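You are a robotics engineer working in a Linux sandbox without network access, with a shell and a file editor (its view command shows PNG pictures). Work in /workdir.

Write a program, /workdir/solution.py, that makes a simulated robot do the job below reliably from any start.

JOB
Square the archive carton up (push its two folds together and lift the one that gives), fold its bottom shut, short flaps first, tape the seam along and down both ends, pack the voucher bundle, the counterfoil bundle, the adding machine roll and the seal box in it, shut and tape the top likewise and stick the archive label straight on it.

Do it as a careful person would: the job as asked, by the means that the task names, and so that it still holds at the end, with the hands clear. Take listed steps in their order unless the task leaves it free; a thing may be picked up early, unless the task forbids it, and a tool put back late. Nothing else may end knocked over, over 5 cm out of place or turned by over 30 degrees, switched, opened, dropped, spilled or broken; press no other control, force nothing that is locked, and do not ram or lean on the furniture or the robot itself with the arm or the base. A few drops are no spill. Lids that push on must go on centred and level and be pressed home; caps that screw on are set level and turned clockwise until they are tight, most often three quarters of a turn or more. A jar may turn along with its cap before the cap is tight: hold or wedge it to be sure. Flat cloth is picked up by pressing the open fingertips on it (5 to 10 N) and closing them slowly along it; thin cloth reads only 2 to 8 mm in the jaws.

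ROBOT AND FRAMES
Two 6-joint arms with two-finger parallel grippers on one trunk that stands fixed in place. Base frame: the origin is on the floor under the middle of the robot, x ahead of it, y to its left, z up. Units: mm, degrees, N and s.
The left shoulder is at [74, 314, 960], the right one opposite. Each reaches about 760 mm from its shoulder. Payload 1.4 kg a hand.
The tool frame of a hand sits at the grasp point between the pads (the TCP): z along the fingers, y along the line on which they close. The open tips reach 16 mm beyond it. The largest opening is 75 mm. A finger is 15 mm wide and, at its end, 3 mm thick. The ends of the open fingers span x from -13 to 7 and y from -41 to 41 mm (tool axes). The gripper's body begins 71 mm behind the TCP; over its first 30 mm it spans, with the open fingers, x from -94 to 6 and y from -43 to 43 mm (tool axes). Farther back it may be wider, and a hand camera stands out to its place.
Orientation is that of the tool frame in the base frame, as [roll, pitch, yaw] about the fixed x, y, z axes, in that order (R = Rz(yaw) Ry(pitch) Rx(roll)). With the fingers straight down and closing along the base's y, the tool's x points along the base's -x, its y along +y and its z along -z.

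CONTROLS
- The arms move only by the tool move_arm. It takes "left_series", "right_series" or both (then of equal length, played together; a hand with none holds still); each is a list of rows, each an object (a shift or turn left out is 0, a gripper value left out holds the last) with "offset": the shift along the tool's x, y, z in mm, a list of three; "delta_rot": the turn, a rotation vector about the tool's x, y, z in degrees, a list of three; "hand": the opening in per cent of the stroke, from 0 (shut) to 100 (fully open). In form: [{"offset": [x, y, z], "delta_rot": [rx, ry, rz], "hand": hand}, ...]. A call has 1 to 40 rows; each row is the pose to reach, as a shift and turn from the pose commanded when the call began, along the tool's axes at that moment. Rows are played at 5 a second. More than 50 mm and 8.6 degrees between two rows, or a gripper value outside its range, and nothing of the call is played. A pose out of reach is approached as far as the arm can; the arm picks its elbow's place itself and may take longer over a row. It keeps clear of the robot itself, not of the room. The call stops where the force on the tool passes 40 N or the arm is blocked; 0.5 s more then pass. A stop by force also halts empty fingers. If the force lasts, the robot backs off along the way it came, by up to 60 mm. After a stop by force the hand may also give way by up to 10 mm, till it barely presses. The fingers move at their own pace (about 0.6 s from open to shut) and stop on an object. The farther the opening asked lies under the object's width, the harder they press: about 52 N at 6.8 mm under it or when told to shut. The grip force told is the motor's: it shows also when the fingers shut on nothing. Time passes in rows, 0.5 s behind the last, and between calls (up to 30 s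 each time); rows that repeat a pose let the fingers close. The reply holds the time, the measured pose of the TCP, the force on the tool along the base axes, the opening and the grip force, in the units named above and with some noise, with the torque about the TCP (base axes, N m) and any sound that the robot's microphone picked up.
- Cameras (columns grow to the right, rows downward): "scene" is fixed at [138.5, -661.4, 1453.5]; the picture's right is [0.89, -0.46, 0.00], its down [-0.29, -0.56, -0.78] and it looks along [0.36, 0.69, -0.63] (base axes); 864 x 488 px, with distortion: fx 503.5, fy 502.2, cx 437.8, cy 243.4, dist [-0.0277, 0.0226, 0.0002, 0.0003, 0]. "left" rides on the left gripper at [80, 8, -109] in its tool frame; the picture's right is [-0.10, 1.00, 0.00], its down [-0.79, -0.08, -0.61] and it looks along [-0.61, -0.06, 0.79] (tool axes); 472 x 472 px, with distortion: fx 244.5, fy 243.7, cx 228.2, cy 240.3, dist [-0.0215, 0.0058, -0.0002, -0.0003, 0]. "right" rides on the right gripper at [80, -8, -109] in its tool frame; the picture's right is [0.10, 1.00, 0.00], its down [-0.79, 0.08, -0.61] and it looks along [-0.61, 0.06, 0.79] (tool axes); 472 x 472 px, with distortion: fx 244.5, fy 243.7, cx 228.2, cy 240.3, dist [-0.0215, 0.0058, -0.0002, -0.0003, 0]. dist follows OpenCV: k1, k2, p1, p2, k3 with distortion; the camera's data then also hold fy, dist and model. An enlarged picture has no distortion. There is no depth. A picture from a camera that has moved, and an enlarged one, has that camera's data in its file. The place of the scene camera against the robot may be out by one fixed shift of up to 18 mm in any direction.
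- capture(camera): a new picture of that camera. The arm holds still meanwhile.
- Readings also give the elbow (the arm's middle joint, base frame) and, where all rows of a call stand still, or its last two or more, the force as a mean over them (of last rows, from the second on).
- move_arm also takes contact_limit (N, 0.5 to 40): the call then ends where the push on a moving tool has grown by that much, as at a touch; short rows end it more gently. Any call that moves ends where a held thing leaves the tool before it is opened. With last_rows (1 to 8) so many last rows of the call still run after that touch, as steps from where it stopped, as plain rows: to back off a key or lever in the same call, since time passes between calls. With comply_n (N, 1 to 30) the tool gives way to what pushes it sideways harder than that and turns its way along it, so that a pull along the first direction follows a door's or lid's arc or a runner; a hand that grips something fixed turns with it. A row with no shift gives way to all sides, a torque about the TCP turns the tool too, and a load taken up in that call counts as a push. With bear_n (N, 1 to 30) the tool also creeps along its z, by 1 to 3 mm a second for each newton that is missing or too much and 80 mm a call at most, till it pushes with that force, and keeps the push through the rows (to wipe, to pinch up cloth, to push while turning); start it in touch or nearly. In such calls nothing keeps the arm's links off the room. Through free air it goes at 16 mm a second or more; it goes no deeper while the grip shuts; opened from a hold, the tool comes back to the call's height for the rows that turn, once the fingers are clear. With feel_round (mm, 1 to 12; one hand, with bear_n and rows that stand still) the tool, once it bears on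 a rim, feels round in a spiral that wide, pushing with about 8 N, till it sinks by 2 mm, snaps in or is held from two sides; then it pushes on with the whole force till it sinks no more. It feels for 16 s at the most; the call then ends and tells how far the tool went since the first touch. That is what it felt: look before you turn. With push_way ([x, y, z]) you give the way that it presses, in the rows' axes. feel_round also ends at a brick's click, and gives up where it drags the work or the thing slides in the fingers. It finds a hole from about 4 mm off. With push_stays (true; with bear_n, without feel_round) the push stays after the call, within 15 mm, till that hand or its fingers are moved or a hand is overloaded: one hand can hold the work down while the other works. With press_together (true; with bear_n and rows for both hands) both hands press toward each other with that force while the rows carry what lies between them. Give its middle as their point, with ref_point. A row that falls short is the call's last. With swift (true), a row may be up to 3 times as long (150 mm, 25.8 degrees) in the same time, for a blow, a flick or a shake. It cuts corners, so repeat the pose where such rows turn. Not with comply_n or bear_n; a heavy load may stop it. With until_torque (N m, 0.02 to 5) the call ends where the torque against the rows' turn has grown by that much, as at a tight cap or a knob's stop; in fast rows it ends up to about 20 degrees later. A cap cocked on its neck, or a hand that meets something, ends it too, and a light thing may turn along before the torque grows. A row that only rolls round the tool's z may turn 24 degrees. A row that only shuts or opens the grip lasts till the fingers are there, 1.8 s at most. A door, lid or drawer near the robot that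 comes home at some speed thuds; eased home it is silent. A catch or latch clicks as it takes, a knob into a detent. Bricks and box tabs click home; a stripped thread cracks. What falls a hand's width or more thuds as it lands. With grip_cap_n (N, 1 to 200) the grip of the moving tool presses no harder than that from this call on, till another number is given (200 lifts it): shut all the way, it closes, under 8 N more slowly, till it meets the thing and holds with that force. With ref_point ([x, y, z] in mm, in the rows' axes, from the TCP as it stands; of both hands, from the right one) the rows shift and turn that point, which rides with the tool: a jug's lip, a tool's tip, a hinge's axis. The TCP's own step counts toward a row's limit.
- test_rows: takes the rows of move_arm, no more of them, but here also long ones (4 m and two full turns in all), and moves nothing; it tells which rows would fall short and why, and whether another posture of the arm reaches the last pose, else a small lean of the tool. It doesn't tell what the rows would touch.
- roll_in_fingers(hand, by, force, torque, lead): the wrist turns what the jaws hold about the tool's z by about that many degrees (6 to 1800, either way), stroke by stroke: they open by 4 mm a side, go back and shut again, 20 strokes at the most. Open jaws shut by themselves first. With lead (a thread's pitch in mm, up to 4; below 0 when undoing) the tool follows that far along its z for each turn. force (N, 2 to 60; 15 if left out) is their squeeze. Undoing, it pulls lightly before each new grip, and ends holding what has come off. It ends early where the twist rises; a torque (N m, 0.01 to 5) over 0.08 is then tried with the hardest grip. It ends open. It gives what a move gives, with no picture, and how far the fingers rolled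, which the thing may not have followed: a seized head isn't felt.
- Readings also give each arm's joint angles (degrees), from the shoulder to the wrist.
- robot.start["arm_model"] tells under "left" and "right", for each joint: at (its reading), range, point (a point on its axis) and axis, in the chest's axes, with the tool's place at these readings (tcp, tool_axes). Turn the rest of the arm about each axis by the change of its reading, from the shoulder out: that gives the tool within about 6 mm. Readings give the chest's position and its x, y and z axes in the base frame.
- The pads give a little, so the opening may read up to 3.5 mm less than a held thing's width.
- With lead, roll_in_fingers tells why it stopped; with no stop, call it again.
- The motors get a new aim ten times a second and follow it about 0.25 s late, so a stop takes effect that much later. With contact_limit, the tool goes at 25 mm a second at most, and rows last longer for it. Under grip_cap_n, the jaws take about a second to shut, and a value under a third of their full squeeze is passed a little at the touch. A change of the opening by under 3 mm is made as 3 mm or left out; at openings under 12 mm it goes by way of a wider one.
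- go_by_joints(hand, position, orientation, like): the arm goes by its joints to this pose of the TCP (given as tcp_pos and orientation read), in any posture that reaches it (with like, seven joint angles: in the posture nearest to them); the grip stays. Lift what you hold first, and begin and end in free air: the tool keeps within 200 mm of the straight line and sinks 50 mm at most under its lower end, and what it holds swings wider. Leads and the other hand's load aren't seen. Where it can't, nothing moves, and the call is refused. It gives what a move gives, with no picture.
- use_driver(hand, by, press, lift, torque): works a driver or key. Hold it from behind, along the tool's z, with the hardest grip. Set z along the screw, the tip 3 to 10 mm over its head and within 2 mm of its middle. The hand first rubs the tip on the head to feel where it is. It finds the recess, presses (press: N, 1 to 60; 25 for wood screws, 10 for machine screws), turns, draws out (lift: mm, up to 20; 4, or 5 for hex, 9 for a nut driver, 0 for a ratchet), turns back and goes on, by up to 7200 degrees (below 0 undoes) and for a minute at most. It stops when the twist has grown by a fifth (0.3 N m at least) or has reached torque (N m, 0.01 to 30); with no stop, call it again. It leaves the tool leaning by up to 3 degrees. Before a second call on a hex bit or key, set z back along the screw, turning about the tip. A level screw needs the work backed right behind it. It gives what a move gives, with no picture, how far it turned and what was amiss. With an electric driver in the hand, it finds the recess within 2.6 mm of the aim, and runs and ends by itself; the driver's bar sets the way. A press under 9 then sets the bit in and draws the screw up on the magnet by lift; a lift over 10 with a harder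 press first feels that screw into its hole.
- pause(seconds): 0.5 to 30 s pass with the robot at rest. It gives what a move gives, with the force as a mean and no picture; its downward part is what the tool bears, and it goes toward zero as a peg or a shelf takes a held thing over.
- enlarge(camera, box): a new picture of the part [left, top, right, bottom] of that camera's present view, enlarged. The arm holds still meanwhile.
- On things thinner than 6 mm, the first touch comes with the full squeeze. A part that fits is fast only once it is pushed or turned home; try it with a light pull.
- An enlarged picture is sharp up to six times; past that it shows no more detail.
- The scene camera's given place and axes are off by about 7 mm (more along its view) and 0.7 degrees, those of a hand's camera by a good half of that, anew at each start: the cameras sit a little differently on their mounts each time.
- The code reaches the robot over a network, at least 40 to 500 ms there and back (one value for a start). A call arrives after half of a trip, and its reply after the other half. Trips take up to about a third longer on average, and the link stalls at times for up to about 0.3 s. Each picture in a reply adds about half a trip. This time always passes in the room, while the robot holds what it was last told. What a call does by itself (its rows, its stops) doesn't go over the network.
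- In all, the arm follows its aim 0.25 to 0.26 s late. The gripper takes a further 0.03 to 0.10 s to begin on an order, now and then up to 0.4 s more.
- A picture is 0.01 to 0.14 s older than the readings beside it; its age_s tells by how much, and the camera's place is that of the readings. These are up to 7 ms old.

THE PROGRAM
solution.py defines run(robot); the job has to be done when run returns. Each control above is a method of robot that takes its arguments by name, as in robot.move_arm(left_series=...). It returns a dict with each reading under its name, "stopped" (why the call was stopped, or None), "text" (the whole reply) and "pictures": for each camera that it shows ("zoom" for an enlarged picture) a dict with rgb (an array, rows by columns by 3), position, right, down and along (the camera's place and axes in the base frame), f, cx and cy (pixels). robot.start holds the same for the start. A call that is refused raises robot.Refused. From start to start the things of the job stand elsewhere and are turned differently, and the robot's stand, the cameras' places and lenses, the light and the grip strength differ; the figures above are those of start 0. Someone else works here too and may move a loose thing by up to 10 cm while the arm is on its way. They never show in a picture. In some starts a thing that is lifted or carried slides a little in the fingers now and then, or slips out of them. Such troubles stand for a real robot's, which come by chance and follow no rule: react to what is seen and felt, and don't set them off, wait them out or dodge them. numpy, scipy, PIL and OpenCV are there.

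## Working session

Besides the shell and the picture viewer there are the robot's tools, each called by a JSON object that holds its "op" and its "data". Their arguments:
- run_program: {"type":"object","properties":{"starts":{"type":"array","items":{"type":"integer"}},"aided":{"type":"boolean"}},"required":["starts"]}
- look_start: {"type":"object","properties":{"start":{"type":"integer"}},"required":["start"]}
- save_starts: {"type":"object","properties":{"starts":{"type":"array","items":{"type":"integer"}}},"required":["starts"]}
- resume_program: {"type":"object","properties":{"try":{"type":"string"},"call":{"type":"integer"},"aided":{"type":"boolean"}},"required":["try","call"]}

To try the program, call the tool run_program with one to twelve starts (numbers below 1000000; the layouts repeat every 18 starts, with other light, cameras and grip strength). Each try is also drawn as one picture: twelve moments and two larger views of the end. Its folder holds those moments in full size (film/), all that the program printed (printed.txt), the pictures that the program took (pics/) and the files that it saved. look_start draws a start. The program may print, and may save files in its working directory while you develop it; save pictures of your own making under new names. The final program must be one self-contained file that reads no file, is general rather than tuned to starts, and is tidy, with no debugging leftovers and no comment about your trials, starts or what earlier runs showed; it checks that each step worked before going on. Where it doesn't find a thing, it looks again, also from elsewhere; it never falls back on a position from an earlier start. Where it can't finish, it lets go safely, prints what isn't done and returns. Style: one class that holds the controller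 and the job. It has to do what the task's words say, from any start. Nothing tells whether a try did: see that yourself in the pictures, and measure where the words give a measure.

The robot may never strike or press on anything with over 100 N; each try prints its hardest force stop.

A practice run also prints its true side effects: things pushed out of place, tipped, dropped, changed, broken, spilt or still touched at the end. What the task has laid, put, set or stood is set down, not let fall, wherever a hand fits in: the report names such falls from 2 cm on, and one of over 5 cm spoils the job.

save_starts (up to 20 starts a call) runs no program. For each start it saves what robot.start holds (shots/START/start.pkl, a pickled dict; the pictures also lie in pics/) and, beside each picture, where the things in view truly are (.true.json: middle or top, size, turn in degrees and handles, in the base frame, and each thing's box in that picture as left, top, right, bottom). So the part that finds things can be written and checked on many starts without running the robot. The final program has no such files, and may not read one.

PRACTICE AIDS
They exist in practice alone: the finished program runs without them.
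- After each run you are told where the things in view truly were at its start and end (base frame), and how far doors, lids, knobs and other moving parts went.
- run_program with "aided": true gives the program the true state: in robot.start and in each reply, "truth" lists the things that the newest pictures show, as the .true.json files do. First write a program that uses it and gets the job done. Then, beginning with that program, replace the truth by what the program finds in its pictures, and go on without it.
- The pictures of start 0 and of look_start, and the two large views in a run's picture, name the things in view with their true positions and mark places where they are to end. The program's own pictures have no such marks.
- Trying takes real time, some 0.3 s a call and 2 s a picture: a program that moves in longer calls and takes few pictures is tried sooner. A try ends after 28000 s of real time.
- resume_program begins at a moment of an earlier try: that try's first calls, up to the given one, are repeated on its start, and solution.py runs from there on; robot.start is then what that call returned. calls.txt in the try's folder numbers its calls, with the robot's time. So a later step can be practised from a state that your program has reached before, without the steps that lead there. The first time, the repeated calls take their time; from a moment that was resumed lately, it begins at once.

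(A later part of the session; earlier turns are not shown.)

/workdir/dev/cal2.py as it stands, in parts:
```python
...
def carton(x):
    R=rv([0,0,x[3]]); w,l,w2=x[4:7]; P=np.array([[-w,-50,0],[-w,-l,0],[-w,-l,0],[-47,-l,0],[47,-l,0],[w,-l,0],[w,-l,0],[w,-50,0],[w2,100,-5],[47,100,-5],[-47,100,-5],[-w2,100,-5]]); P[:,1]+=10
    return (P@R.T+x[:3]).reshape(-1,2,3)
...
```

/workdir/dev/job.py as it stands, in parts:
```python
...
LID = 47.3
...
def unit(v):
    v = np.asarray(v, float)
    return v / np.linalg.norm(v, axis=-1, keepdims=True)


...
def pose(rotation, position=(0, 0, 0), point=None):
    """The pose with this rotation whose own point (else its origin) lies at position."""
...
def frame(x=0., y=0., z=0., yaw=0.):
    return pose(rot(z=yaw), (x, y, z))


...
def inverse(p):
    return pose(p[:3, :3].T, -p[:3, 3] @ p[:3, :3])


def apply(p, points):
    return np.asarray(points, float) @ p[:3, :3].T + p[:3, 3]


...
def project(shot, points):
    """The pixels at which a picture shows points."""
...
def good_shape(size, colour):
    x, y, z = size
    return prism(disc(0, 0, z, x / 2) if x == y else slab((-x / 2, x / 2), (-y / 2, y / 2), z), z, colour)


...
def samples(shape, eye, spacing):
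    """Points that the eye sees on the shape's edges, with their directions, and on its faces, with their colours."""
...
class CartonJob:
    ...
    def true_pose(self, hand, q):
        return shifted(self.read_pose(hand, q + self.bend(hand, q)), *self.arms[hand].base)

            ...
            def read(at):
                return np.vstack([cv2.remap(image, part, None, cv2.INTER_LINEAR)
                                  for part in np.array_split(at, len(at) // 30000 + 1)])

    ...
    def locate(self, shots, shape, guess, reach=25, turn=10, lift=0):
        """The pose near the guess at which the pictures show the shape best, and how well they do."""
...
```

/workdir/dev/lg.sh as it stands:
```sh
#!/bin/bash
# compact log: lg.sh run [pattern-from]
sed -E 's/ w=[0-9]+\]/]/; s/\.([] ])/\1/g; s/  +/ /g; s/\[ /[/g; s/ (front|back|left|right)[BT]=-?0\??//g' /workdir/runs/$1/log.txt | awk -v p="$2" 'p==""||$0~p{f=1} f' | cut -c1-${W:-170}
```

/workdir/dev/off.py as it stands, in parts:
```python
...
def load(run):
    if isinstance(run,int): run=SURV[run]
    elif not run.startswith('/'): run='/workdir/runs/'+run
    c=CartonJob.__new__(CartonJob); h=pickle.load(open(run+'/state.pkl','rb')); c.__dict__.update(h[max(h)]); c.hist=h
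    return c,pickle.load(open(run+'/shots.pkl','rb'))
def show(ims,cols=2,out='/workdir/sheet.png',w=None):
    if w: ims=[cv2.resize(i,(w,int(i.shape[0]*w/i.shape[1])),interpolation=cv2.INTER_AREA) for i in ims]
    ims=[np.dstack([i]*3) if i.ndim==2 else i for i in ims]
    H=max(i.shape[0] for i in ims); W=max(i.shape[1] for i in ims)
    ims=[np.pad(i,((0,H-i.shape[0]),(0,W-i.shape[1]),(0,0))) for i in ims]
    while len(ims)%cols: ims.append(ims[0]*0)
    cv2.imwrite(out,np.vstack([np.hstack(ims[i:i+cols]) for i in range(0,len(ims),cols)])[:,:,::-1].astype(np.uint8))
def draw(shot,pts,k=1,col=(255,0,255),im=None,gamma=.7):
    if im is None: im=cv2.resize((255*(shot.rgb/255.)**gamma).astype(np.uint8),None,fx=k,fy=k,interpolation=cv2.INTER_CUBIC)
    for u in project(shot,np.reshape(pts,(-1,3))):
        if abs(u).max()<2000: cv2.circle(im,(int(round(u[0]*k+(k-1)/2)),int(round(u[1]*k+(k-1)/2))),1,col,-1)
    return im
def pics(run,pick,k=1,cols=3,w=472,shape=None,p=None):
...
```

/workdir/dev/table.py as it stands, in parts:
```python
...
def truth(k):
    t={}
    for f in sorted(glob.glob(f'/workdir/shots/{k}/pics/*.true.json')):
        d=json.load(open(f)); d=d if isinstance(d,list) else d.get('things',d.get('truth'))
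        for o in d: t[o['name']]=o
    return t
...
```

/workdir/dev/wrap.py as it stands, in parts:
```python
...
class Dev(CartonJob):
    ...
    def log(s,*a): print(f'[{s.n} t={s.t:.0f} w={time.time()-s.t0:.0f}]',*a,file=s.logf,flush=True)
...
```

```bash
cd /workdir; for r in 083_start0 083_start1 083_start13 083_start3 083_start5 083_start8 084_start36 084_start38 084_start40 084_start43 084_start45 084_start49 084_start51 084_start53; do echo "== $r"; python3 - $r <<'E'
import sys,re
L=open(f'/workdir/runs/{sys.argv[1]}/log.txt').read().split('\n')
s='';k=0;on=False;pend=''
for l in L:
    if 'heard' in l: pend+= 'S' if 'snap' in l else 'r' if 'rip' in l else '?'
    elif 'STOP' in l and on: pend+='X'
    elif 'lay_tape' in l and 'TROUBLE' not in l:
        on=True; s+=(pend or '.')[-1] if ' r p' in l else '|'; pend=''
    elif 'put_gun_back' in l and on:
        print(s); s=''; on=False
    elif 'TAPE' in l: print('   ',l[l.index('TAPE'):])
    elif not on: pend=''
E
done
```

```text
== 083_start0
||...rrr.....rrrr|||.rrr..r.....rr.rS...|
== 083_start1
||...rr.r....rrrr|||rrrr..r.....rrr.S...|
== 083_start13
||....r.r....rrrr|||rrrr...r....rr.rS...|
||...rS.r....rrrr|||rrrr..r.....rrrSS...|
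== 083_start3
||...rr.r....rrrr|||.rrr..r.....rr.rS...|
== 083_start5
||...rrr.....rrrr|||.rrr..r....rr.rS...|
||...rr.r....rrrr|||.rrr..r....rr.SS...|
== 083_start8
||...rr.rr....rrr|||.rrr..r.....rr.rS...|
||...rr.r....rrrr|||.rrrr......rrrSS...|
== 084_start36
||...rrr....r.rrr|||.rrr..r.....rr.rS...|
    TAPE True [63. 48. 46. 44. 41. 42. 52. 45. 49. 40.]
== 084_start38
||....r.r....rrrr|||.rrr.r....rrr.S...|
    TAPE False [108.  50.  48.  46.  44.  42.  36.  37.  49.  53.]
||....r.r....rrrr|||rrrrr.....rr.rS...|
    TAPE False [105.  50.  48.  44.  43.  43.  37.  38.  47.  51.]
||....r.r...r.rrr|||rrr.r.....rr.rS...|
    TAPE False [103. 174.  47.  46.  44.  44.  36.  35.  49.  55.]
== 084_start40
||...rr.r...r.rrr|||rrrr..r....rr.rS...|
    TAPE False [108.  50.  48.  46.  42.  43.  42.  39.  45.  42.]
||...rrr.r....rrr|||rrr..r....S.r.rX
    TAPE False [123.  50.  49.  46.  43.  43.  46.  44.  45.  42.]
||...rrrr.....rrr|||rrrrr..........X
    TAPE False [121.  49.  46.  44.  42.  44.  52.  46.  45.  42.]
== 084_start43
||...rrr.....rrrr|||rrr.r.......rrr.S...|
    TAPE False [89. 52. 49. 45. 43. 45. 41. 41. 57. 51.]
||...rrr.....rrrr|||rrrr..r...rrr.S...|
    TAPE True [69. 52. 48. 45. 43. 43. 47. 45. 61. 56.]
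||...rrr.....rrrr|||.rrr..r....rrrSS...|
    TAPE True [53. 50. 48. 44. 44. 41. 43. 46. 41. 36.]
== 084_start45
||....r.r.....rr.|||rr......S..........|
    TAPE False [169.  57.  53.  82.  98. 100.  48.  41.  99. 100.]
||...rr.r....rrrr|||rrr..r....rr.rS...|
    TAPE False [173.  58.  54.  50.  44.  44.  47.  36.  46.  42.]
||...rrr.....rrrr|||rrrrr.....rr.rS...|
    TAPE False [172.  57.  54.  49.  45.  45.  48.  35.  45.  41.]
== 084_start49
||...rrr.....rrrr|||rrrr..r.......r.S...|
    TAPE False [165.  53.  48.  45.  45.  44.  59.  48.  47.  49.]
||...rr.r....rrrr|||rrrr.r.......r.S...|
    TAPE False [165.  51.  49.  45.  46.  45.  61.  50.  48.  49.]
||...rrr.....rrrr|||rrr.r.....rr.rS...|
    TAPE False [167.  50.  50.  45.  45.  44.  58.  49.  47.  48.]
== 084_start51
||....r.r....rrrr|||rrrr..r....rrr.S...|
    TAPE False [170.  59.  55.  51.  45.  41.  65.  52.  44.  38.]
||...rr.r....rrrr|||.rrr.r....rrr.S...|
    TAPE False [167.  58.  54.  51.  45.  40.  66.  53.  45.  44.]
||....rrr...r.rrr|||.rrr..r....rrr.S...|
    TAPE False [170.  58.  54.  50.  44.  41.  64.  51.  45.  39.]
== 084_start53
||...rrr.....rrrr|||.rrr..r....rrr.S...|
    TAPE False [146.  48.  46.  45.  41.  41.  48.  45.  50.  46.]
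||..r.rr.....rrrr|||rrrrr.....rr.rS...|
    TAPE False [171.  47.  46.  44.  42.  40.  46.  41.  48.  45.]
||...rr.r.r...rrr|||rrrr.r....rrr.S...|
    TAPE False [158.  47.  45.  43.  41.  39.  48.  42.  46.  43.]
```

```bash
cd /workdir; W=130 bash dev/lg.sh 084_start45 "t=404" | grep -E 'lay_tape|heard|FOUND' | head -56;  echo; W=200 bash dev/lg.sh 084_start45 "t=254" | grep -E 'carton' | head -8
```

```text
[197 t=407] FOUND carton 0 [456.8 -28.3 871.3] 60.2 err [-2 -1.8] -0.8 age 0
[200 t=416] FOUND gun 0 [554 -436.6 791 ] -91.3 err [-7 -4.6] -0.3 age 0
[206 t=432] lay_tape:1347 l p[389 12 953] lag[6 -6 11] F[0 -0 1] o60
[207 t=434] lay_tape:1348 l p[381 16 934] lag[14 -9 -0] F[-4 4 20] o60
[208 t=436] lay_tape:1351 r p[629 -131 1054] lag[-2 1 5] F[1 -0 -3] o22
[209 t=437] lay_tape:1352 r p[619 -125 1059] lag[1 -2 0] F[0 0 -4] o22
[210 t=438] lay_tape:1353 r p[614 -124 1059] lag[-2 2 0] F[3 -1 -4] o22
[211 t=440] move_arm ['heard: rip']
[211 t=440] lay_tape:1354 r p[612 -123 1061] lag[-0 1 -1] F[5 -3 -4] o22
[212 t=441] move_arm ['heard: rip']
[212 t=441] lay_tape:1356 r p[613 -123 1070] lag[-1 1 4] F[1 -3 -5] o22
[213 t=443] lay_tape:1356 r p[613 -121 1085] lag[-1 -1 1] F[5 -3 -5] o22
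[214 t=444] move_arm ['heard: rip']
[214 t=444] lay_tape:1356 r p[613 -120 1100] lag[-1 -2 -0] F[0 -3 -5] o22
[215 t=446] lay_tape:1357 r p[611 -122 1108] lag[1 -0 -7] F[-0 -1 -4] o22
[216 t=447] lay_tape:1358 r p[604 -117 1119] lag[-2 1 8] F[1 1 -3] o22
[217 t=449] lay_tape:1359 r p[575 -101 1130] lag[0 0 0] F[2 0 -4] o22
[218 t=451] lay_tape:1360 r p[574 -100 1123] lag[-0 -0 1] F[1 2 -2] o22
[219 t=452] move_arm ['heard: rip']
[219 t=452] lay_tape:1361 r p[573 -98 1122] lag[-0 -1 2] F[2 0 1] o22
[220 t=454] move_arm ['heard: rip']
[220 t=454] lay_tape:1363 r p[543 -84 1122] lag[3 -0 2] F[2 0 1] o22
[221 t=455] move_arm ['heard: rip']
[221 t=455] lay_tape:1363 r p[518 -68 1122] lag[1 -1 2] F[2 -1 3] o22
[222 t=457] move_arm ['heard: rip']
[222 t=457] lay_tape:1363 r p[494 -54 1124] lag[-0 0 0] F[2 1 2] o22
[223 t=460] lay_tape:1365 l p[452 50 954] lag[0 1 -1] F[-2 1 -1] o0
[224 t=461] lay_tape:1366 l p[450 52 930] lag[2 0 -1] F[2 1 4] o0
[225 t=463] lay_tape:1367 l p[450 53 928] lag[2 -1 1] F[-0 -0 15] o0
[226 t=465] move_arm ['heard: rip']
[226 t=465] lay_tape:1369 r p[464 -38 1126] lag[-5 4 -0] F[2 0 2] o22
[227 t=467] move_arm ['heard: rip']
[227 t=467] lay_tape:1369 r p[419 -11 1127] lag[-1 0 -1] F[1 0 2] o22
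[228 t=470] move_arm ['heard: rip, rip']
[228 t=470] lay_tape:1369 r p[363 20 1126] lag[1 -0 -1] F[0 -1 3] o22
[229 t=472] lay_tape:1369 r p[314 48 1113] lag[0 1 -2] F[1 1 1] o22
[230 t=474] lay_tape:1369 r p[269 74 1088] lag[0 1 -2] F[1 1 2] o22
[231 t=476] move_arm ['heard: rip']
[231 t=476] lay_tape:1369 r p[265 76 1087] lag[-0 1 -1] F[1 -1 2] o22
[232 t=477] lay_tape:1369 r p[261 79 1086] lag[-1 1 -0] F[1 -2 2] o22
[233 t=479] lay_tape:1370 r p[258 81 1088] lag[1 -1 -2] F[-0 -1 -3] o22
[234 t=480] lay_tape:1372 r p[243 90 1069] lag[3 -3 3] F[1 -0 -4] o22
[235 t=482] lay_tape:1374 r p[245 89 1067] lag[-1 0 -1] F[-2 0 -3] o22
[236 t=483] move_arm ['heard: rip']
[236 t=483] lay_tape:1376 r p[247 87 1067] lag[-2 2 -3] F[-4 2 -6] o22
[237 t=485] move_arm ['heard: rip']
[237 t=485] lay_tape:1376 r p[244 89 1049] lag[-4 2 -2] F[-3 2 -3] o22
[238 t=486] lay_tape:1376 r p[236 94 1028] lag[-3 2 1] F[-4 2 -2] o22
[239 t=488] move_arm ['heard: rip']
[239 t=488] lay_tape:1376 r p[235 94 1016] lag[-2 1 0] F[-3 3 -2] o22
[240 t=490] move_arm ['heard: snap']
[240 t=490] lay_tape:1378 r p[267 75 1040] lag[-0 1 5] F[-1 3 -5] o22
[241 t=491] lay_tape:1379 r p[286 65 1055] lag[0 -0 1] F[-1 1 -2] o22
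[242 t=493] lay_tape:1380 r p[264 77 1061] lag[-0 1 11] F[-0 -0 -7] o22
[243 t=496] lay_tape:1381 r p[255 81 1142] lag[1 1 -0] F[-1 -2 -5] o22
[244 t=498] lay_tape:1382 l p[451 92 997] lag[1 0 1] F[-4 1 -2] o0

[118 t=254] FOUND carton 0 [450 -32.7 871.3] 59.0 err [-1 -0.5] -1.0 age 0
[118 t=254] carton [413.0, -98.0, 871.0] -30.0 90 118 backB=51 backW=92 frontB=51 leftB=90 leftW=87 rightB=91 rightW=87
[177 t=364] FOUND carton 0 [454.1 -28.1 871.3] 61.5 err [-1.4 -1.8] -1.5 age 0
[177 t=364] carton [421.0, -94.0, 871.0] -27.0 90 177 backB=90 backT=1? backW=92 frontB=90 leftB=90 leftW=87 rightB=91 rightW=87?
[179 t=376] carton [421.0, -94.0, 871.0] -27.0 90 179 backB=90 backT=1? backW=92 frontB=90 leftB=90 leftW=87 rightB=91 rightW=87
[180 t=377] carton [420.0, -91.0, 871.0] -28.0 90 180 backB=90 backT=1? backW=92 frontB=90 leftB=90 leftW=87 rightB=91 rightW=87
[181 t=380] carton [385.0, -22.0, 872.0] -92.0 90 181 backB=90 backT=1? backW=92 frontB=90 leftB=90 leftW=87 rightB=91 rightW=87
[182 t=382] carton [385.0, -22.0, 871.0] -92.0 90 182 backB=90 backT=1? backW=92 frontB=90 leftB=90 leftW=87 rightB=91 rightW=87
```

```bash
cd /workdir; W=200 bash dev/lg.sh 084_start40 "MARK tape_bottom" | grep -E 'FOUND carton|STOP|TROUBLE|twist:1136' | head -56
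```

```text
[112 t=226] twist:1136 l p[454 129 894] lag[7 -5 8] F[-0 1 0] o0 r p[520 -125 903] lag[2 1 -0] F[-2 0 -0] o0
[118 t=232] FOUND carton 0 [505 3.1 871.3] 56.8 err [4.5 -0.9] 0.8 age 0
[177 t=328] FOUND carton 0 [500.5 9.3 871.3] 55.6 err [5 -2.7] -0.4 age 0
[181 t=342] twist:1136 l p[518 134 906] lag[-5 1 -3] F[-3 4 -1] o0 r p[461 -114 876] lag[17 3 27] F[1 -3 1] o0
[187 t=347] FOUND carton 0 [511.8 7.8 871.3] -1.5 err [5.8 -6.9] -0.5 age 0
[191 t=360] twist:1136 l p[472 138 891] lag[8 -6 11] F[-1 0 -1] o0 r p[540 -119 903] lag[2 2 0] F[-6 -1 -0] o0
[197 t=366] FOUND carton 0 [524.1 9.5 871.3] 57.0 err [5.7 -2.2] -0.0 age 0
[241 t=440] STOP move_arm stopped in row 4 (right hand): the arm was blocked; the commanded pose is now the measured one
[241 t=440] TROUBLE RuntimeError: stopped in row 4 (right hand): the arm was blocked; the commanded pose is now the measured one [('lay_tape', 1379), ('roll', 1336), ('move', 61)]
[258 t=463] FOUND carton 0 [525 11.7 871.3] 56.2 err [4.6 -2.1] -0.8 age 0
[262 t=478] twist:1136 l p[540 137 904] lag[-1 1 -1] F[1 4 -1] o0 r p[509 -103 906] lag[-6 -6 -3] F[3 -2 2] o0
[268 t=484] FOUND carton 0 [528.4 12 871.3] -0.2 err [4.4 -4 ] -0.2 age 0
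[272 t=497] twist:1136 l p[491 139 894] lag[6 -3 8] F[2 0 -0] o0 r p[557 -113 904] lag[1 0 -2] F[-6 -0 -2] o0
[278 t=502] FOUND carton 0 [551.6 14 871.3] 53.9 err [5 -0.4] -0.1 age 0
[322 t=575] STOP move_arm stopped in row 3 (right hand): the arm was blocked; the commanded pose is now the measured one
[322 t=575] TROUBLE RuntimeError: stopped in row 3 (right hand): the arm was blocked; the commanded pose is now the measured one [('lay_tape', 1376), ('roll', 1336), ('move', 61)]
[339 t=599] FOUND carton 0 [551.8 14.9 871.3] 53.9 err [5.1 -1.6] -0.1 age 0
[343 t=614] twist:1136 l p[571 140 907] lag[-6 1 -4] F[5 3 1] o0 r p[528 -101 889] lag[1 -5 14] F[4 -2 0] o0
[349 t=620] FOUND carton 0 [559.3 17.8 871.3] -1.7 err [4.3 -4.8] -0.7 age 0
```

```bash
cd /workdir; cat dev/off.py; cat > dev/tp.py <<'E'
import sys,pickle,re
sys.path.insert(0,'/workdir/dev')
from wrap import *
for run in sys.argv[1:]:
    shots=pickle.load(open(f'/workdir/runs/{run}/shots.pkl','rb')); finds=pickle.load(open(f'/workdir/runs/{run}/finds.pkl','rb'))
    ns=[int(l[1:].split()[0]) for l in open(f'/workdir/runs/{run}/log.txt') if 'TAPE' in l]
    for n in ns[:2]:
        f=[f for f in finds if f[0]==n][-1]; carton=f[4][2]; sh=[s for s in shots if s.n in f[1]]
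        across=np.linspace(-12,12,5)
        spots = [((0, y, LID), (0, 0, 1)) for y in np.linspace(-100, 100, 6)]
        spots += [((0, side * 113, LID - down), (0, side, 0)) for side in (-1, 1) for down in (14, 28)]
        print(run,n)
        for shot in sh:
            out=''
            for spot, normal in spots:
                rows = [apply(carton, spot + np.outer(x, (1, 0, 0))) for x in (across, across - 50, across + 50)]
                v=unit(shot.pose[:3, 3] - rows[0][2]) @ carton[:3, :3] @ normal
                pixels = project(shot, rows).astype(np.float32)
                rgb, free = (cv2.remap(image, pixels, None, cv2.INTER_LINEAR) for image in (shot.rgb, shot.free))
                m=np.median(rgb+1.,axis=1); r=m[0]/m[1:].mean(0)
                out+=' %2.0f:%3.0f/%3.0f'%(v*10,r[0]*100,r[2]*100) if v>.1 and free.all() else ' '*11
            print(' ',shot.camera[0],out)
E
python3 dev/tp.py 084_start38 084_start43 084_start45 084_start49 084_start40
```

```text
"""offline helpers"""
import sys,glob; sys.path.insert(0,'/workdir/dev')
from wrap import *
SURV={int(f.split('start')[1]):f for f in glob.glob('/workdir/runs/07[34]_start*')}
class NoRobot:
    start=None
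def load(run):
    if isinstance(run,int): run=SURV[run]
    elif not run.startswith('/'): run='/workdir/runs/'+run
    c=CartonJob.__new__(CartonJob); h=pickle.load(open(run+'/state.pkl','rb')); c.__dict__.update(h[max(h)]); c.hist=h
    return c,pickle.load(open(run+'/shots.pkl','rb'))
def show(ims,cols=2,out='/workdir/sheet.png',w=None):
    if w: ims=[cv2.resize(i,(w,int(i.shape[0]*w/i.shape[1])),interpolation=cv2.INTER_AREA) for i in ims]
    ims=[np.dstack([i]*3) if i.ndim==2 else i for i in ims]
    H=max(i.shape[0] for i in ims); W=max(i.shape[1] for i in ims)
    ims=[np.pad(i,((0,H-i.shape[0]),(0,W-i.shape[1]),(0,0))) for i in ims]
    while len(ims)%cols: ims.append(ims[0]*0)
    cv2.imwrite(out,np.vstack([np.hstack(ims[i:i+cols]) for i in range(0,len(ims),cols)])[:,:,::-1].astype(np.uint8))
def draw(shot,pts,k=1,col=(255,0,255),im=None,gamma=.7):
    if im is None: im=cv2.resize((255*(shot.rgb/255.)**gamma).astype(np.uint8),None,fx=k,fy=k,interpolation=cv2.INTER_CUBIC)
    for u in project(shot,np.reshape(pts,(-1,3))):
        if abs(u).max()<2000: cv2.circle(im,(int(round(u[0]*k+(k-1)/2)),int(round(u[1]*k+(k-1)/2))),1,col,-1)
    return im
def pics(run,pick,k=1,cols=3,w=472,shape=None,p=None):
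    c,shots=load(run); S=[s for s in shots if pick(s)]
    ims=[]
    for s in S:
        pts=np.zeros((0,3))
        if shape is not None: pts=apply(p,samples(shape,apply(inverse(p),s.pose[:3,3]),6)[0][:,:3])
        im=draw(s,pts,k); cv2.putText(im,f'{s.camera} {s.n}',(5,20),0,.6,(255,255,0),1); ims.append(im)
    show(ims,cols,w=w); return c,S
084_start38 186
  l              3:112/ 57  3:108/ 52  3:107/ 49  4:104/ 46  4:121/ 51                        6:106/ 52  6:105/ 56
  r   4:186/332  4:153/256  3:136/179  3:135/169  3:129/164             7:106/ 50  7:106/ 43                      
  s   7:161/157                                                         7:107/ 38  7:105/ 38                      
084_start38 264
  l              3:109/ 55  3:109/ 52  3:106/ 47  4:103/ 44  4:115/ 50                        6:107/ 49  6:106/ 54
  r   4:195/351  4:153/233  3:137/173  3:133/169  3:128/162             7:109/ 51  7:108/ 47                      
  s   7:163/153                                                         7:105/ 39  7:105/ 39                      
084_start43 187
  l              3:109/ 57  3:107/ 53  3:106/ 48  4:104/ 44  4:107/ 48                        6:112/ 62  6:112/ 57
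  r   4:162/135  4:126/141  3:133/159  3:131/160  3:128/156             7:109/ 45  7:108/ 45                      
  s                                               8:125/151  8:130/149                                            
084_start43 264
  l              3:106/ 56  3:107/ 51  3:107/ 49  4:103/ 44  4:109/ 48                        6:112/ 70  6:112/ 62
  r   4:114/ 79  4:124/139  3:132/161  3:132/161  3:128/155             6:108/ 50  6:107/ 48                      
  s                                               8:125/150  8:126/138                                            
084_start45 187
  l              3:118/ 67  3:114/ 62  3:106/ 87  4:100/100  4:100/100                        6:102/101  6:102/101
  r   4:155/262  4:167/293  3:150/216  3:120/143  3:101/100             7:112/ 53  7:105/ 44                      
  s                                                                                                               
084_start45 265
  l              3:117/ 68  3:116/ 63  3:109/ 54  4:104/ 46  4:107/ 47                        6:110/ 50  6:110/ 46
  r   4:156/271  4:169/291  3:151/212  3:132/174  3:125/163             7:110/ 51  7:107/ 48                      
  s                                                                                6:106/ 38                      
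084_start49 188
  l              3:107/ 57  3:107/ 52  3:106/ 48  4:105/ 47  4:107/ 47                        6:106/ 50  6:105/ 52
  r   4:150/249  4:152/254  3:154/229  3:135/170  3:131/160             7:108/ 62  6:104/ 49                      
  s                                                                                                               
084_start49 267
  l              3:106/ 55  3:108/ 52  3:106/ 49  4:106/ 49  4:105/ 47                        6:106/ 51  6:106/ 51
  r   4:148/245  4:151/248  3:152/225  3:136/171  3:130/157             7:107/ 66  6:107/ 53                      
  s                                                                                                               
084_start40 187
  l              3:107/ 53  3:108/ 51  3:105/ 48  4:102/ 43  4:105/ 45                        6:108/ 59  6:109/ 56
  r   4:133/144  4:138/240  3:134/199  3:125/163  3:121/159             7:105/ 44  6:106/ 42                      
  s                                               5:105/ 53  6:106/ 53                        8:106/ 48  8:107/ 46
084_start40 268
  l              3:110/ 55  3:108/ 53  3:105/ 49  4:102/ 44  4:108/ 46                        6:108/ 54  6:107/ 53
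  r   4:128/158  4:142/245  3:134/187  3:125/163  3:123/163             7:105/ 49  6:108/ 47                      
  s                                               5:104/ 50  6:111/ 52                        8:107/ 48  8:106/ 45
```

```bash
cd /workdir; W=190 bash dev/lg.sh 084_start36 "MARK pack" | grep -vE '^\[[0-9]+ t=[0-9]+\] carton' | sed -n 12,75p; cat runs/084_start36/printed.txt | cut -c1-250 | tail -20
```

```text
[230 t=415] let_go:979 l p[441 283 944] lag[-2 -2 -0] F[0 -0 -0] o0
[234 t=417] score 0.54 0 from guess [9.8 1.6]
[234 t=417] FOUND voucher bundle 0 [442.8 283.2 762 ] -90.1 err [2.8 4.2] -0.1 age 0
[235 t=420] carry:1277 l p[444 275 791] lag[-1 -2 -4] F[-1 1 1] o66
[236 t=420] carry:1279 l p[442 273 787] lag[1 -0 0] F[-1 0 1] o66
[238 t=424] carry:1284 l p[443 274 845] lag[-0 -1 7] F[3 -1 -3] o50
[240 t=430] carry:1286 l p[458 -23 789] lag[9 -2 8] F[-4 4 -1] o50
[241 t=431] carry:1287 l p[463 -25 786] lag[6 -0 0] F[-1 -0 -0] o50
[243 t=434] carry:1290 l p[453 -27 943] lag[2 2 3] F[-3 2 -1] o59
[246 t=438] score 0.42 0 from guess [10.6 1.2]
[246 t=438] FOUND counterfoil bundle 0 [654.5 280.9 762 ] -91.9 err [11.5 7.9] 1.1 age 0
[248 t=444] draw_nearer:1253 l p[648 278 799] lag[-0 2 -1] F[-5 -0 0] o0
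[249 t=445] draw_nearer:1254 l p[647 278 800] lag[0 3 -1] F[-2 0 6] o0
[250 t=447] draw_nearer:1255 l p[629 278 800] lag[-10 3 -1] F[3 -0 5] o0
[251 t=448] draw_nearer:1256 l p[626 281 801] lag[-7 0 -3] F[4 -1 1] o0 r p[356 -379 953] lag[0 0 0] F[-1 1 0] o0
[252 t=449] draw_nearer:1257 l p[618 280 833] lag[1 1 5] F[1 -0 -2] o0
[255 t=453] score 0.33 0 from guess [5 0.6]
[256 t=457] STOP move_arm stopped in row 11 (left hand): the arm was blocked; the commanded pose is now the measured one
[256 t=457] l p [532.3 352.2 883.7] lag [0 0 0] 0.0 F [-1 -0.6 -1.8] op 0.0
[256 t=457] r p [356.1 -378.9 953.9] lag [0 0 0] 0.0 F [-0.8 0.1 0.8] op 0.0
[256 t=457] TROUBLE RuntimeError: stopped in row 11 (left hand): the arm was blocked; the commanded pose is now the measured one [('carry', 1276), ('hover', 1232), ('find', 40)]
[257 t=460] move_arm ["left hand out of reach, approached as far as the arm can: row 12 (row 12: the arm can't take that pose from this posture; short by 5.0 mm and 3.0 degrees)"]
[260 t=461] score 0.32 0 from guess [27.3 4.6]
[261 t=466] STOP move_arm stopped in row 11 (left hand): the arm was blocked; the commanded pose is now the measured one
[261 t=466] l p [532.5 354.7 886.3] lag [0 0 0] 0.0 F [-2.6 -1.9 -0.1] op 0.0
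[261 t=466] r p [356.1 -378.9 953.9] lag [0 0 0] 0.0 F [-0.4 -0.2 -0.1] op 0.0
[261 t=466] TROUBLE RuntimeError: stopped in row 11 (left hand): the arm was blocked; the commanded pose is now the measured one [('carry', 1273), ('hover', 1232), ('find', 40)]
[265 t=470] score 0.38 0 from guess [169 89.3]
[265 t=470] FOUND counterfoil bundle 0 [731 145.8 762 ] -2.6 err [103 -128.2] 0.4 age 0
[268 t=474] score 0.34 0 from guess [127.3 85 ]
[271 t=478] score 0.47 0 from guess [126.9 95.7]
[271 t=478] FOUND counterfoil bundle 0 [654.9 247.4 762 ] 93.1 err [3.9 8.4] 0.1 age 0
[274 t=483] score 0.53 0 from guess [8 0.6]
[274 t=483] FOUND counterfoil bundle 0 [661.5 242.9 762 ] 93.7 err [10.5 3.9] 0.7 age 0
[276 t=489] STOP move_arm stopped in row 4 (left hand): the force on the tool passed its limit at 40 N (the readings are from after the stop); the commanded pose is now the measured one
[276 t=489] l p [660 242.9 824.5] lag [0 0 0] 0.0 F [-5.2 -0.1 0.4] op 0.0
[276 t=489] r p [356.1 -378.9 953.9] lag [0 0 0] 0.0 F [0.2 0.3 -0.9] op 0.0
[276 t=489] draw_nearer:1253 l p[660 243 825] lag[0 0 0] F[-5 -0 0] o0
[276 t=489] TROUBLE RuntimeError: stopped in row 4 (left hand): the force on the tool passed its limit at 40 N (the readings are from after the stop); the commanded pose is now the measured 
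[280 t=494] score 0.49 0 from guess [1.1 0 ]
[280 t=494] FOUND counterfoil bundle 0 [660.4 242.8 762 ] 93.7 err [9.4 3.8] 0.7 age 0
[282 t=500] draw_nearer:1253 l p[651 244 806] lag[2 -1 -8] F[-3 0 -0] o0
[283 t=501] draw_nearer:1254 l p[652 243 800] lag[2 -0 -2] F[-0 0 6] o0
[284 t=503] draw_nearer:1255 l p[630 243 800] lag[-5 0 -2] F[-2 1 3] o0
[285 t=504] draw_nearer:1256 l p[629 245 801] lag[-3 -2 -3] F[5 0 0] o0 r p[356 -378 954] lag[-0 -1 0] F[-1 0 0] o0
[286 t=506] draw_nearer:1257 l p[625 244 833] lag[-0 -2 5] F[-0 0 0] o0
[289 t=509] score 0.35 0 from guess [19.9 1.8]
[292 t=515] score 0.46 0 from guess [29.5 2.2]
[292 t=515] FOUND counterfoil bundle 0 [664.8 240.7 762 ] 91.6 err [29.8 1.7] -1.4 age 0
[295 t=521] score 0.44 0 from guess [22.1 1.8]
[295 t=521] FOUND counterfoil bundle 0 [642.7 240.8 762 ] 93.4 err [7.7 1.8] 0.4 age 0
[298 t=524] score 0.43 0 from guess [9.5 1.2]
[298 t=524] FOUND counterfoil bundle 0 [633.2 242.1 762 ] 92.2 err [-1.8 3.1] -0.8 age 0
[299 t=526] carry:1277 l p[625 253 780] lag[7 -1 5] F[0 -1 0] o60
[300 t=527] carry:1279 l p[639 252 795] lag[-7 -0 -11] F[2 -1 0] o60
[301 t=532] TROUBLE RuntimeError: the fingers missed the counterfoil bundle [('carry', 1281)]
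[302 t=533] let_go:975 l p[647 251 805] lag[-6 1 -5] F[1 -0 1] o0
[303 t=535] let_go:979 l p[634 250 907] lag[-5 1 -13] F[-4 0 -0] o0
[303 t=535] FAIL Traceback (most recent call last):
 File "/workdir/dev/wrap.py", line 70, in go
 s.mark(f.__name__); f(); done.append(f.__name__)
 ~^^
 File "/workdir/dev/job.py", line 1295, in pack
 raise RuntimeError(f'the {name} is not packed')
Trouble: stopped in row 4 (left hand): the held thing left the tool; the commanded pose is now the measured one
Trouble: stopped in row 11 (left hand): the arm was blocked; the commanded pose is now the measured one
Trouble: stopped in row 11 (left hand): the arm was blocked; the commanded pose is now the measured one
Trouble: stopped in row 4 (left hand): the force on the tool passed its limit at 40 N (the readings are from after the stop); the commanded pose is now the measured one
Trouble: the fingers missed the counterfoil bundle
FAIL in pack RuntimeError('the counterfoil bundle is not packed')
```

```bash
cd /workdir; W=190 bash dev/lg.sh 084_start36 "MARK pack" | grep -vE '^\[[0-9]+ t=[0-9]+\] carton' | sed -n 1,12p; W=190 bash dev/lg.sh 084_start36 | grep -E "FOUND" | head -8; cat > /tmp/v.py <<'E'
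import sys; sys.path.insert(0,'/workdir/dev')
from off import *
c,S=pics('084_start36',lambda s:s.n in (245,246,254,255,273,274,297,298),cols=4,w=420)
E
python3 /tmp/v.py
```

```text
[221 t=395] MARK pack
[224 t=403] score 0.49 0 from guess [2 0]
[224 t=403] FOUND voucher bundle 0 [451.1 288.1 762 ] -91.7 err [6.1 5.1] 1.3 age 0
[225 t=406] carry:1277 l p[451 276 788] lag[0 2 -1] F[1 1 0] o66
[226 t=406] carry:1279 l p[450 278 787] lag[1 0 0] F[-0 0 0] o66
[228 t=412] STOP move_arm stopped in row 4 (left hand): the held thing left the tool; the commanded pose is now the measured one
[228 t=412] l p [448.8 281.6 851.7] lag [0 0 0] 0.0 F [0.6 0.2 0.1] op 20.8
[228 t=412] r p [355.6 -378.8 953.5] lag [0 0 0] 0.0 F [0.7 0.2 0.5] op 0.0
[228 t=412] carry:1284 l p[449 282 852] lag[0 0 0] F[1 0 0] o21
[228 t=412] TROUBLE RuntimeError: stopped in row 4 (left hand): the held thing left the tool; the commanded pose is now the measured one [('carry', 1284), ('move', 61), ('move', 512)]
[229 t=413] let_go:975 l p[449 281 854] lag[-1 0 -2] F[-0 0 -0] o0
[230 t=415] let_go:979 l p[441 283 944] lag[-2 -2 -0] F[0 -0 -0] o0
[30 t=40] FOUND label 0 [414 -366.4 840 ] 1.3 err [11 2.6] 1.3 age 0
[30 t=40] FOUND gun 0 [563.4 -436.8 791 ] -89.4 err [13.4 3.2] 0.6 age 6
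[30 t=40] FOUND voucher bundle 0 [450.3 286.3 762 ] -91.7 err [5.3 3.3] 1.3 age 0
[30 t=40] FOUND counterfoil bundle 0 [645.9 274.6 762 ] -93.2 err [2.9 1.6] -0.2 age 0
[30 t=40] FOUND adding machine roll 0 [552.1 327 762 ] 0.0 err [6.1 5 ] 3.0 age 0
[30 t=40] FOUND seal box 0 [548.1 238.4 762 ] -3.2 err [6.1 4.4] -0.2 age 0
[30 t=40] FOUND carton 0 [503.2 50.2 750 ] -24.2 err [6.7 1.4] -0.2 age 0
[34 t=73] FOUND carton 0 [502.6 51.7 750 ] -22.7 err [9.6 1.4] 1.3 age 0
```

View /workdir/sheet.png

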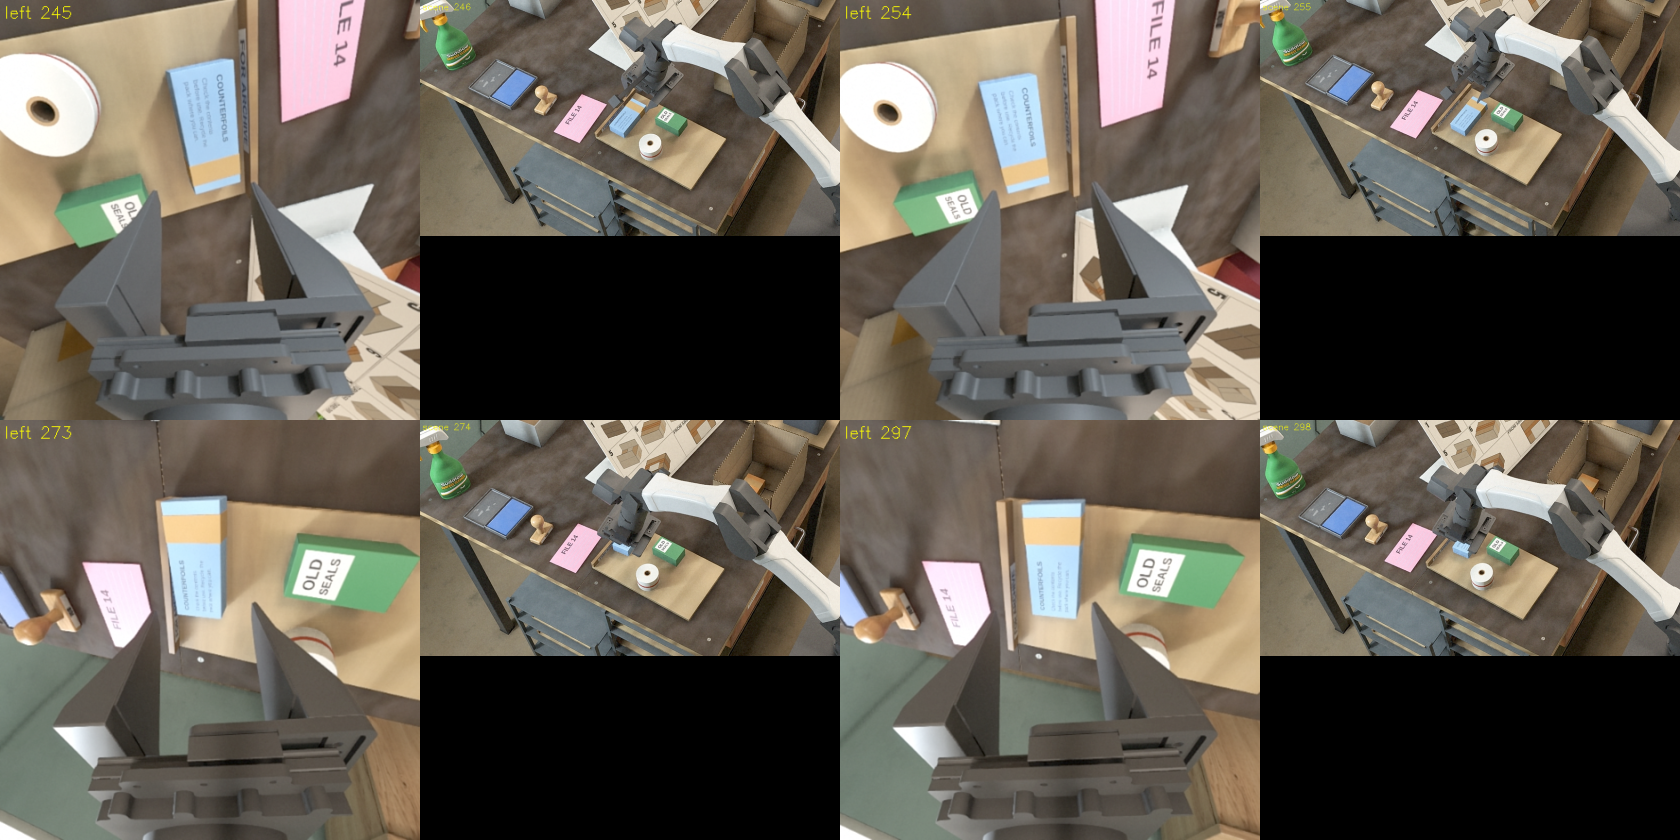

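```bash
cd /workdir; cat > /tmp/v.py <<'E'
import sys; sys.path.insert(0,'/workdir/dev')
from off import *
c,shots=load('084_start36')
for s in shots:
    if s.n>220 and s.camera=='left': print(s.n,s.q['left'],c.true_pose('left',s.q['left'])[:3,3],c.true_pose('left',s.q['left'])[:3,2]*100)
print(c.arms['left'].limits)
finds=pickle.load(open('/workdir/runs/084_start36/finds.pkl','rb'))
for f in finds:
    if f[0]>220:
        S=[s for s in shots if s.n in f[1]]
        t=[v for k,v in S[0].truth.items() if k.startswith('counter' if f[0]>240 else 'vouch')][0]
        print(f[0],'%.2f'%f[4][0],f[4][2][:2,3],'truth',t['centre'],t['yaw'],t['n'],end=' | ')
        for s in S:
            p,sc=c.locate([s],f[2][0][0],frame(*t['centre'][:2],762,t['yaw']),24,12); print(s.camera,p[:2,3],'%.2f'%sc,end=' ')
        print()
E
python3 /tmp/v.py; sed -n 254,262p runs/084_start36/calls.txt | cut -c1-300
```

```text
223 [ 10.5  33.6  91.4  58.4  89.6 -81.5] [449.  273.2 852.5] [   0.4   -0.4 -100. ]
233 [  9.8  33.8  90.3  59.3  90.2 -81.7] [451.9 279.4 856.1] [   0.5    0.6 -100. ]
245 [  8.4  68.2  30.3  70.1  89.7 -87.1] [627.7 263.7 848.8] [ 24.7  -3.6 -96.8]
254 [  7.8  73.3  20.3  79.7  89.8 -86.1] [613.3 271.8 843.9] [ 16.9  -2.2 -98.5]
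259 [  7.5  71.3  22.   77.7  89.8 -85.9] [619.8 274.  855.7] [ 20.8  -2.6 -97.8]
264 [  7.7  71.3  24.9  77.3  89.9 -86.2] [611.5 273.4 841.4] [ 16.6  -2.  -98.6]
267 [12.8 60.4 65.4  5.6 91.1 11.2] [678.8 158.  813.4] [ 76.8 -14.5 -62.4]
270 [  2.6  48.6  64.3  29.   62.4 -27.1] [639.1 220.2 896.4] [ 56.6 -47.8 -67.1]
273 [ 0.6 66.8 33.1 67.6 89.7 96.1] [635.5 254.7 851.6] [ 26.8  -0.3 -96.3]
279 [ 1.  66.1 35.7 64.6 90.3 97.7] [639.9 252.4 847.5] [ 28.7   0.6 -95.8]
288 [ 1.  73.8 22.1 78.9 90.3 96.4] [615.  252.5 831.5] [ 14.5   0.7 -98.9]
291 [ -9.9  29.5  96.5  22.9  54.6 -38.5] [539.2 315.7 892.5] [ 55.7 -48.  -67.8]
294 [ 0.9 65.2 37.2 62.6 89.8 95.8] [642.3 251.8 850.5] [ 31.   -0.3 -95.1]
297 [ 1.  69.6 27.9 73.9 89.9 96.7] [623.9 251.3 846. ] [ 20.3  -0.  -97.9]
[[-148.  -88.    2.  -88.    2. -118.]
 [ 173.  118.  175.   88.  178.  118.]]
221 0.43 [436.2 -30.8] truth [445.0, 283.0, 776.0] -93.0 219 | left [466.4 261.5] 0.00 right [431.1 254.4] 0.19 scene [468.9 300.2] 0.22 
224 0.49 [451.1 288.1] truth [445.0, 283.0, 776.0] -93.0 223 | left [452.  288.3] 0.54 scene [449.  288.4] 0.56 
234 0.54 [442.8 283.2] truth [440.0, 279.0, 776.0] -90.0 233 | left [431.2 308.4] 0.05 scene [443.  283.1] 0.54 
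246 0.42 [654.5 280.9] truth [643.0, 273.0, 774.0] -93.0 245 | left [654.3 280.7] 0.50 scene [646.6 284.8] 0.46 
255 0.33 [630.8 285.7] truth [628.0, 274.0, 774.0] -93.0 254 | left [611.2 283.9] 0.30 scene [631.6 285.5] 0.46 
260 0.32 [603.4 289.1] truth [628.0, 274.0, 774.0] -93.0 259 | left [605.3 289.2] 0.33 scene [631.6 285.5] 0.49 
265 0.38 [731.  145.8] truth [628.0, 274.0, 774.0] -93.0 264 | left [621.4 284.1] 0.34 scene [632.  285.4] 0.45 
268 0.34 [655.1 248.1] truth [651.0, 239.0, 774.0] -87.0 267 | left [674.7 246.2] 0.34 scene [655.5 246.8] 0.49 
271 0.47 [654.9 247.4] truth [651.0, 239.0, 774.0] -87.0 270 | left [652.6 251.1] 0.47 scene [654.7 247.1] 0.50 
274 0.53 [661.5 242.9] truth [651.0, 239.0, 774.0] -87.0 273 | left [661.7 242.9] 0.54 scene [645.7 253.4] 0.30 
280 0.49 [660.4 242.8] truth [651.0, 239.0, 774.0] -87.0 279 | left [660.6 242.9] 0.50 scene [646. 252.] 0.30 
289 0.35 [616.2 237.8] truth [635.0, 239.0, 774.0] -87.0 288 | left [616.3 238. ] 0.35 scene [646.6 264.3] 0.26 
292 0.46 [664.8 240.7] truth [635.0, 239.0, 774.0] -87.0 291 | left [664.3 240.7] 0.47 scene [639.1 260.6] 0.19 
295 0.44 [642.7 240.8] truth [635.0, 239.0, 774.0] -87.0 294 | left [642.8 240.9] 0.49 scene [639.4 248.3] 0.34 
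298 0.43 [633.2 242.1] truth [635.0, 239.0, 774.0] -87.0 297 | left [633.3 241.9] 0.45 scene [632.4 249.2] 0.33 
254 453.0 s capture
255 453.1 s enlarge
256 457.3 s move_arm
257 460.5 s move_arm
258 461.3 s go_by_joints
259 461.4 s capture
260 461.5 s enlarge
261 465.7 s move_arm
262 468.9 s move_arm
```

```bash
cd /workdir; cat > /tmp/v.py <<'E'
import sys; sys.path.insert(0,'/workdir/dev')
from off import *
c,shots=load('084_start36')
ims=[]
for s in shots:
    if s.camera=='left' and s.n in (245,254,264,288,291,297):
        im=None
        for n,g in GOODS.items():
            t=s.truth[n]
            if t['centre'][1]<100: continue
            p=frame(t['centre'][0]+5,t['centre'][1]+4,762,t['yaw'])
            pts=apply(p,samples(good_shape(*g),apply(inverse(p),s.pose[:3,3]),4)[0][:,:3])
            im=draw(s,pts,1,im=im)
        im[s.free==0]=im[s.free==0]*.6
        cv2.putText(im,f'{s.n}',(5,20),0,.6,(255,255,0),1); ims.append(im)
show(ims,3)
E
python3 /tmp/v.py
```

```text
(no output)
```

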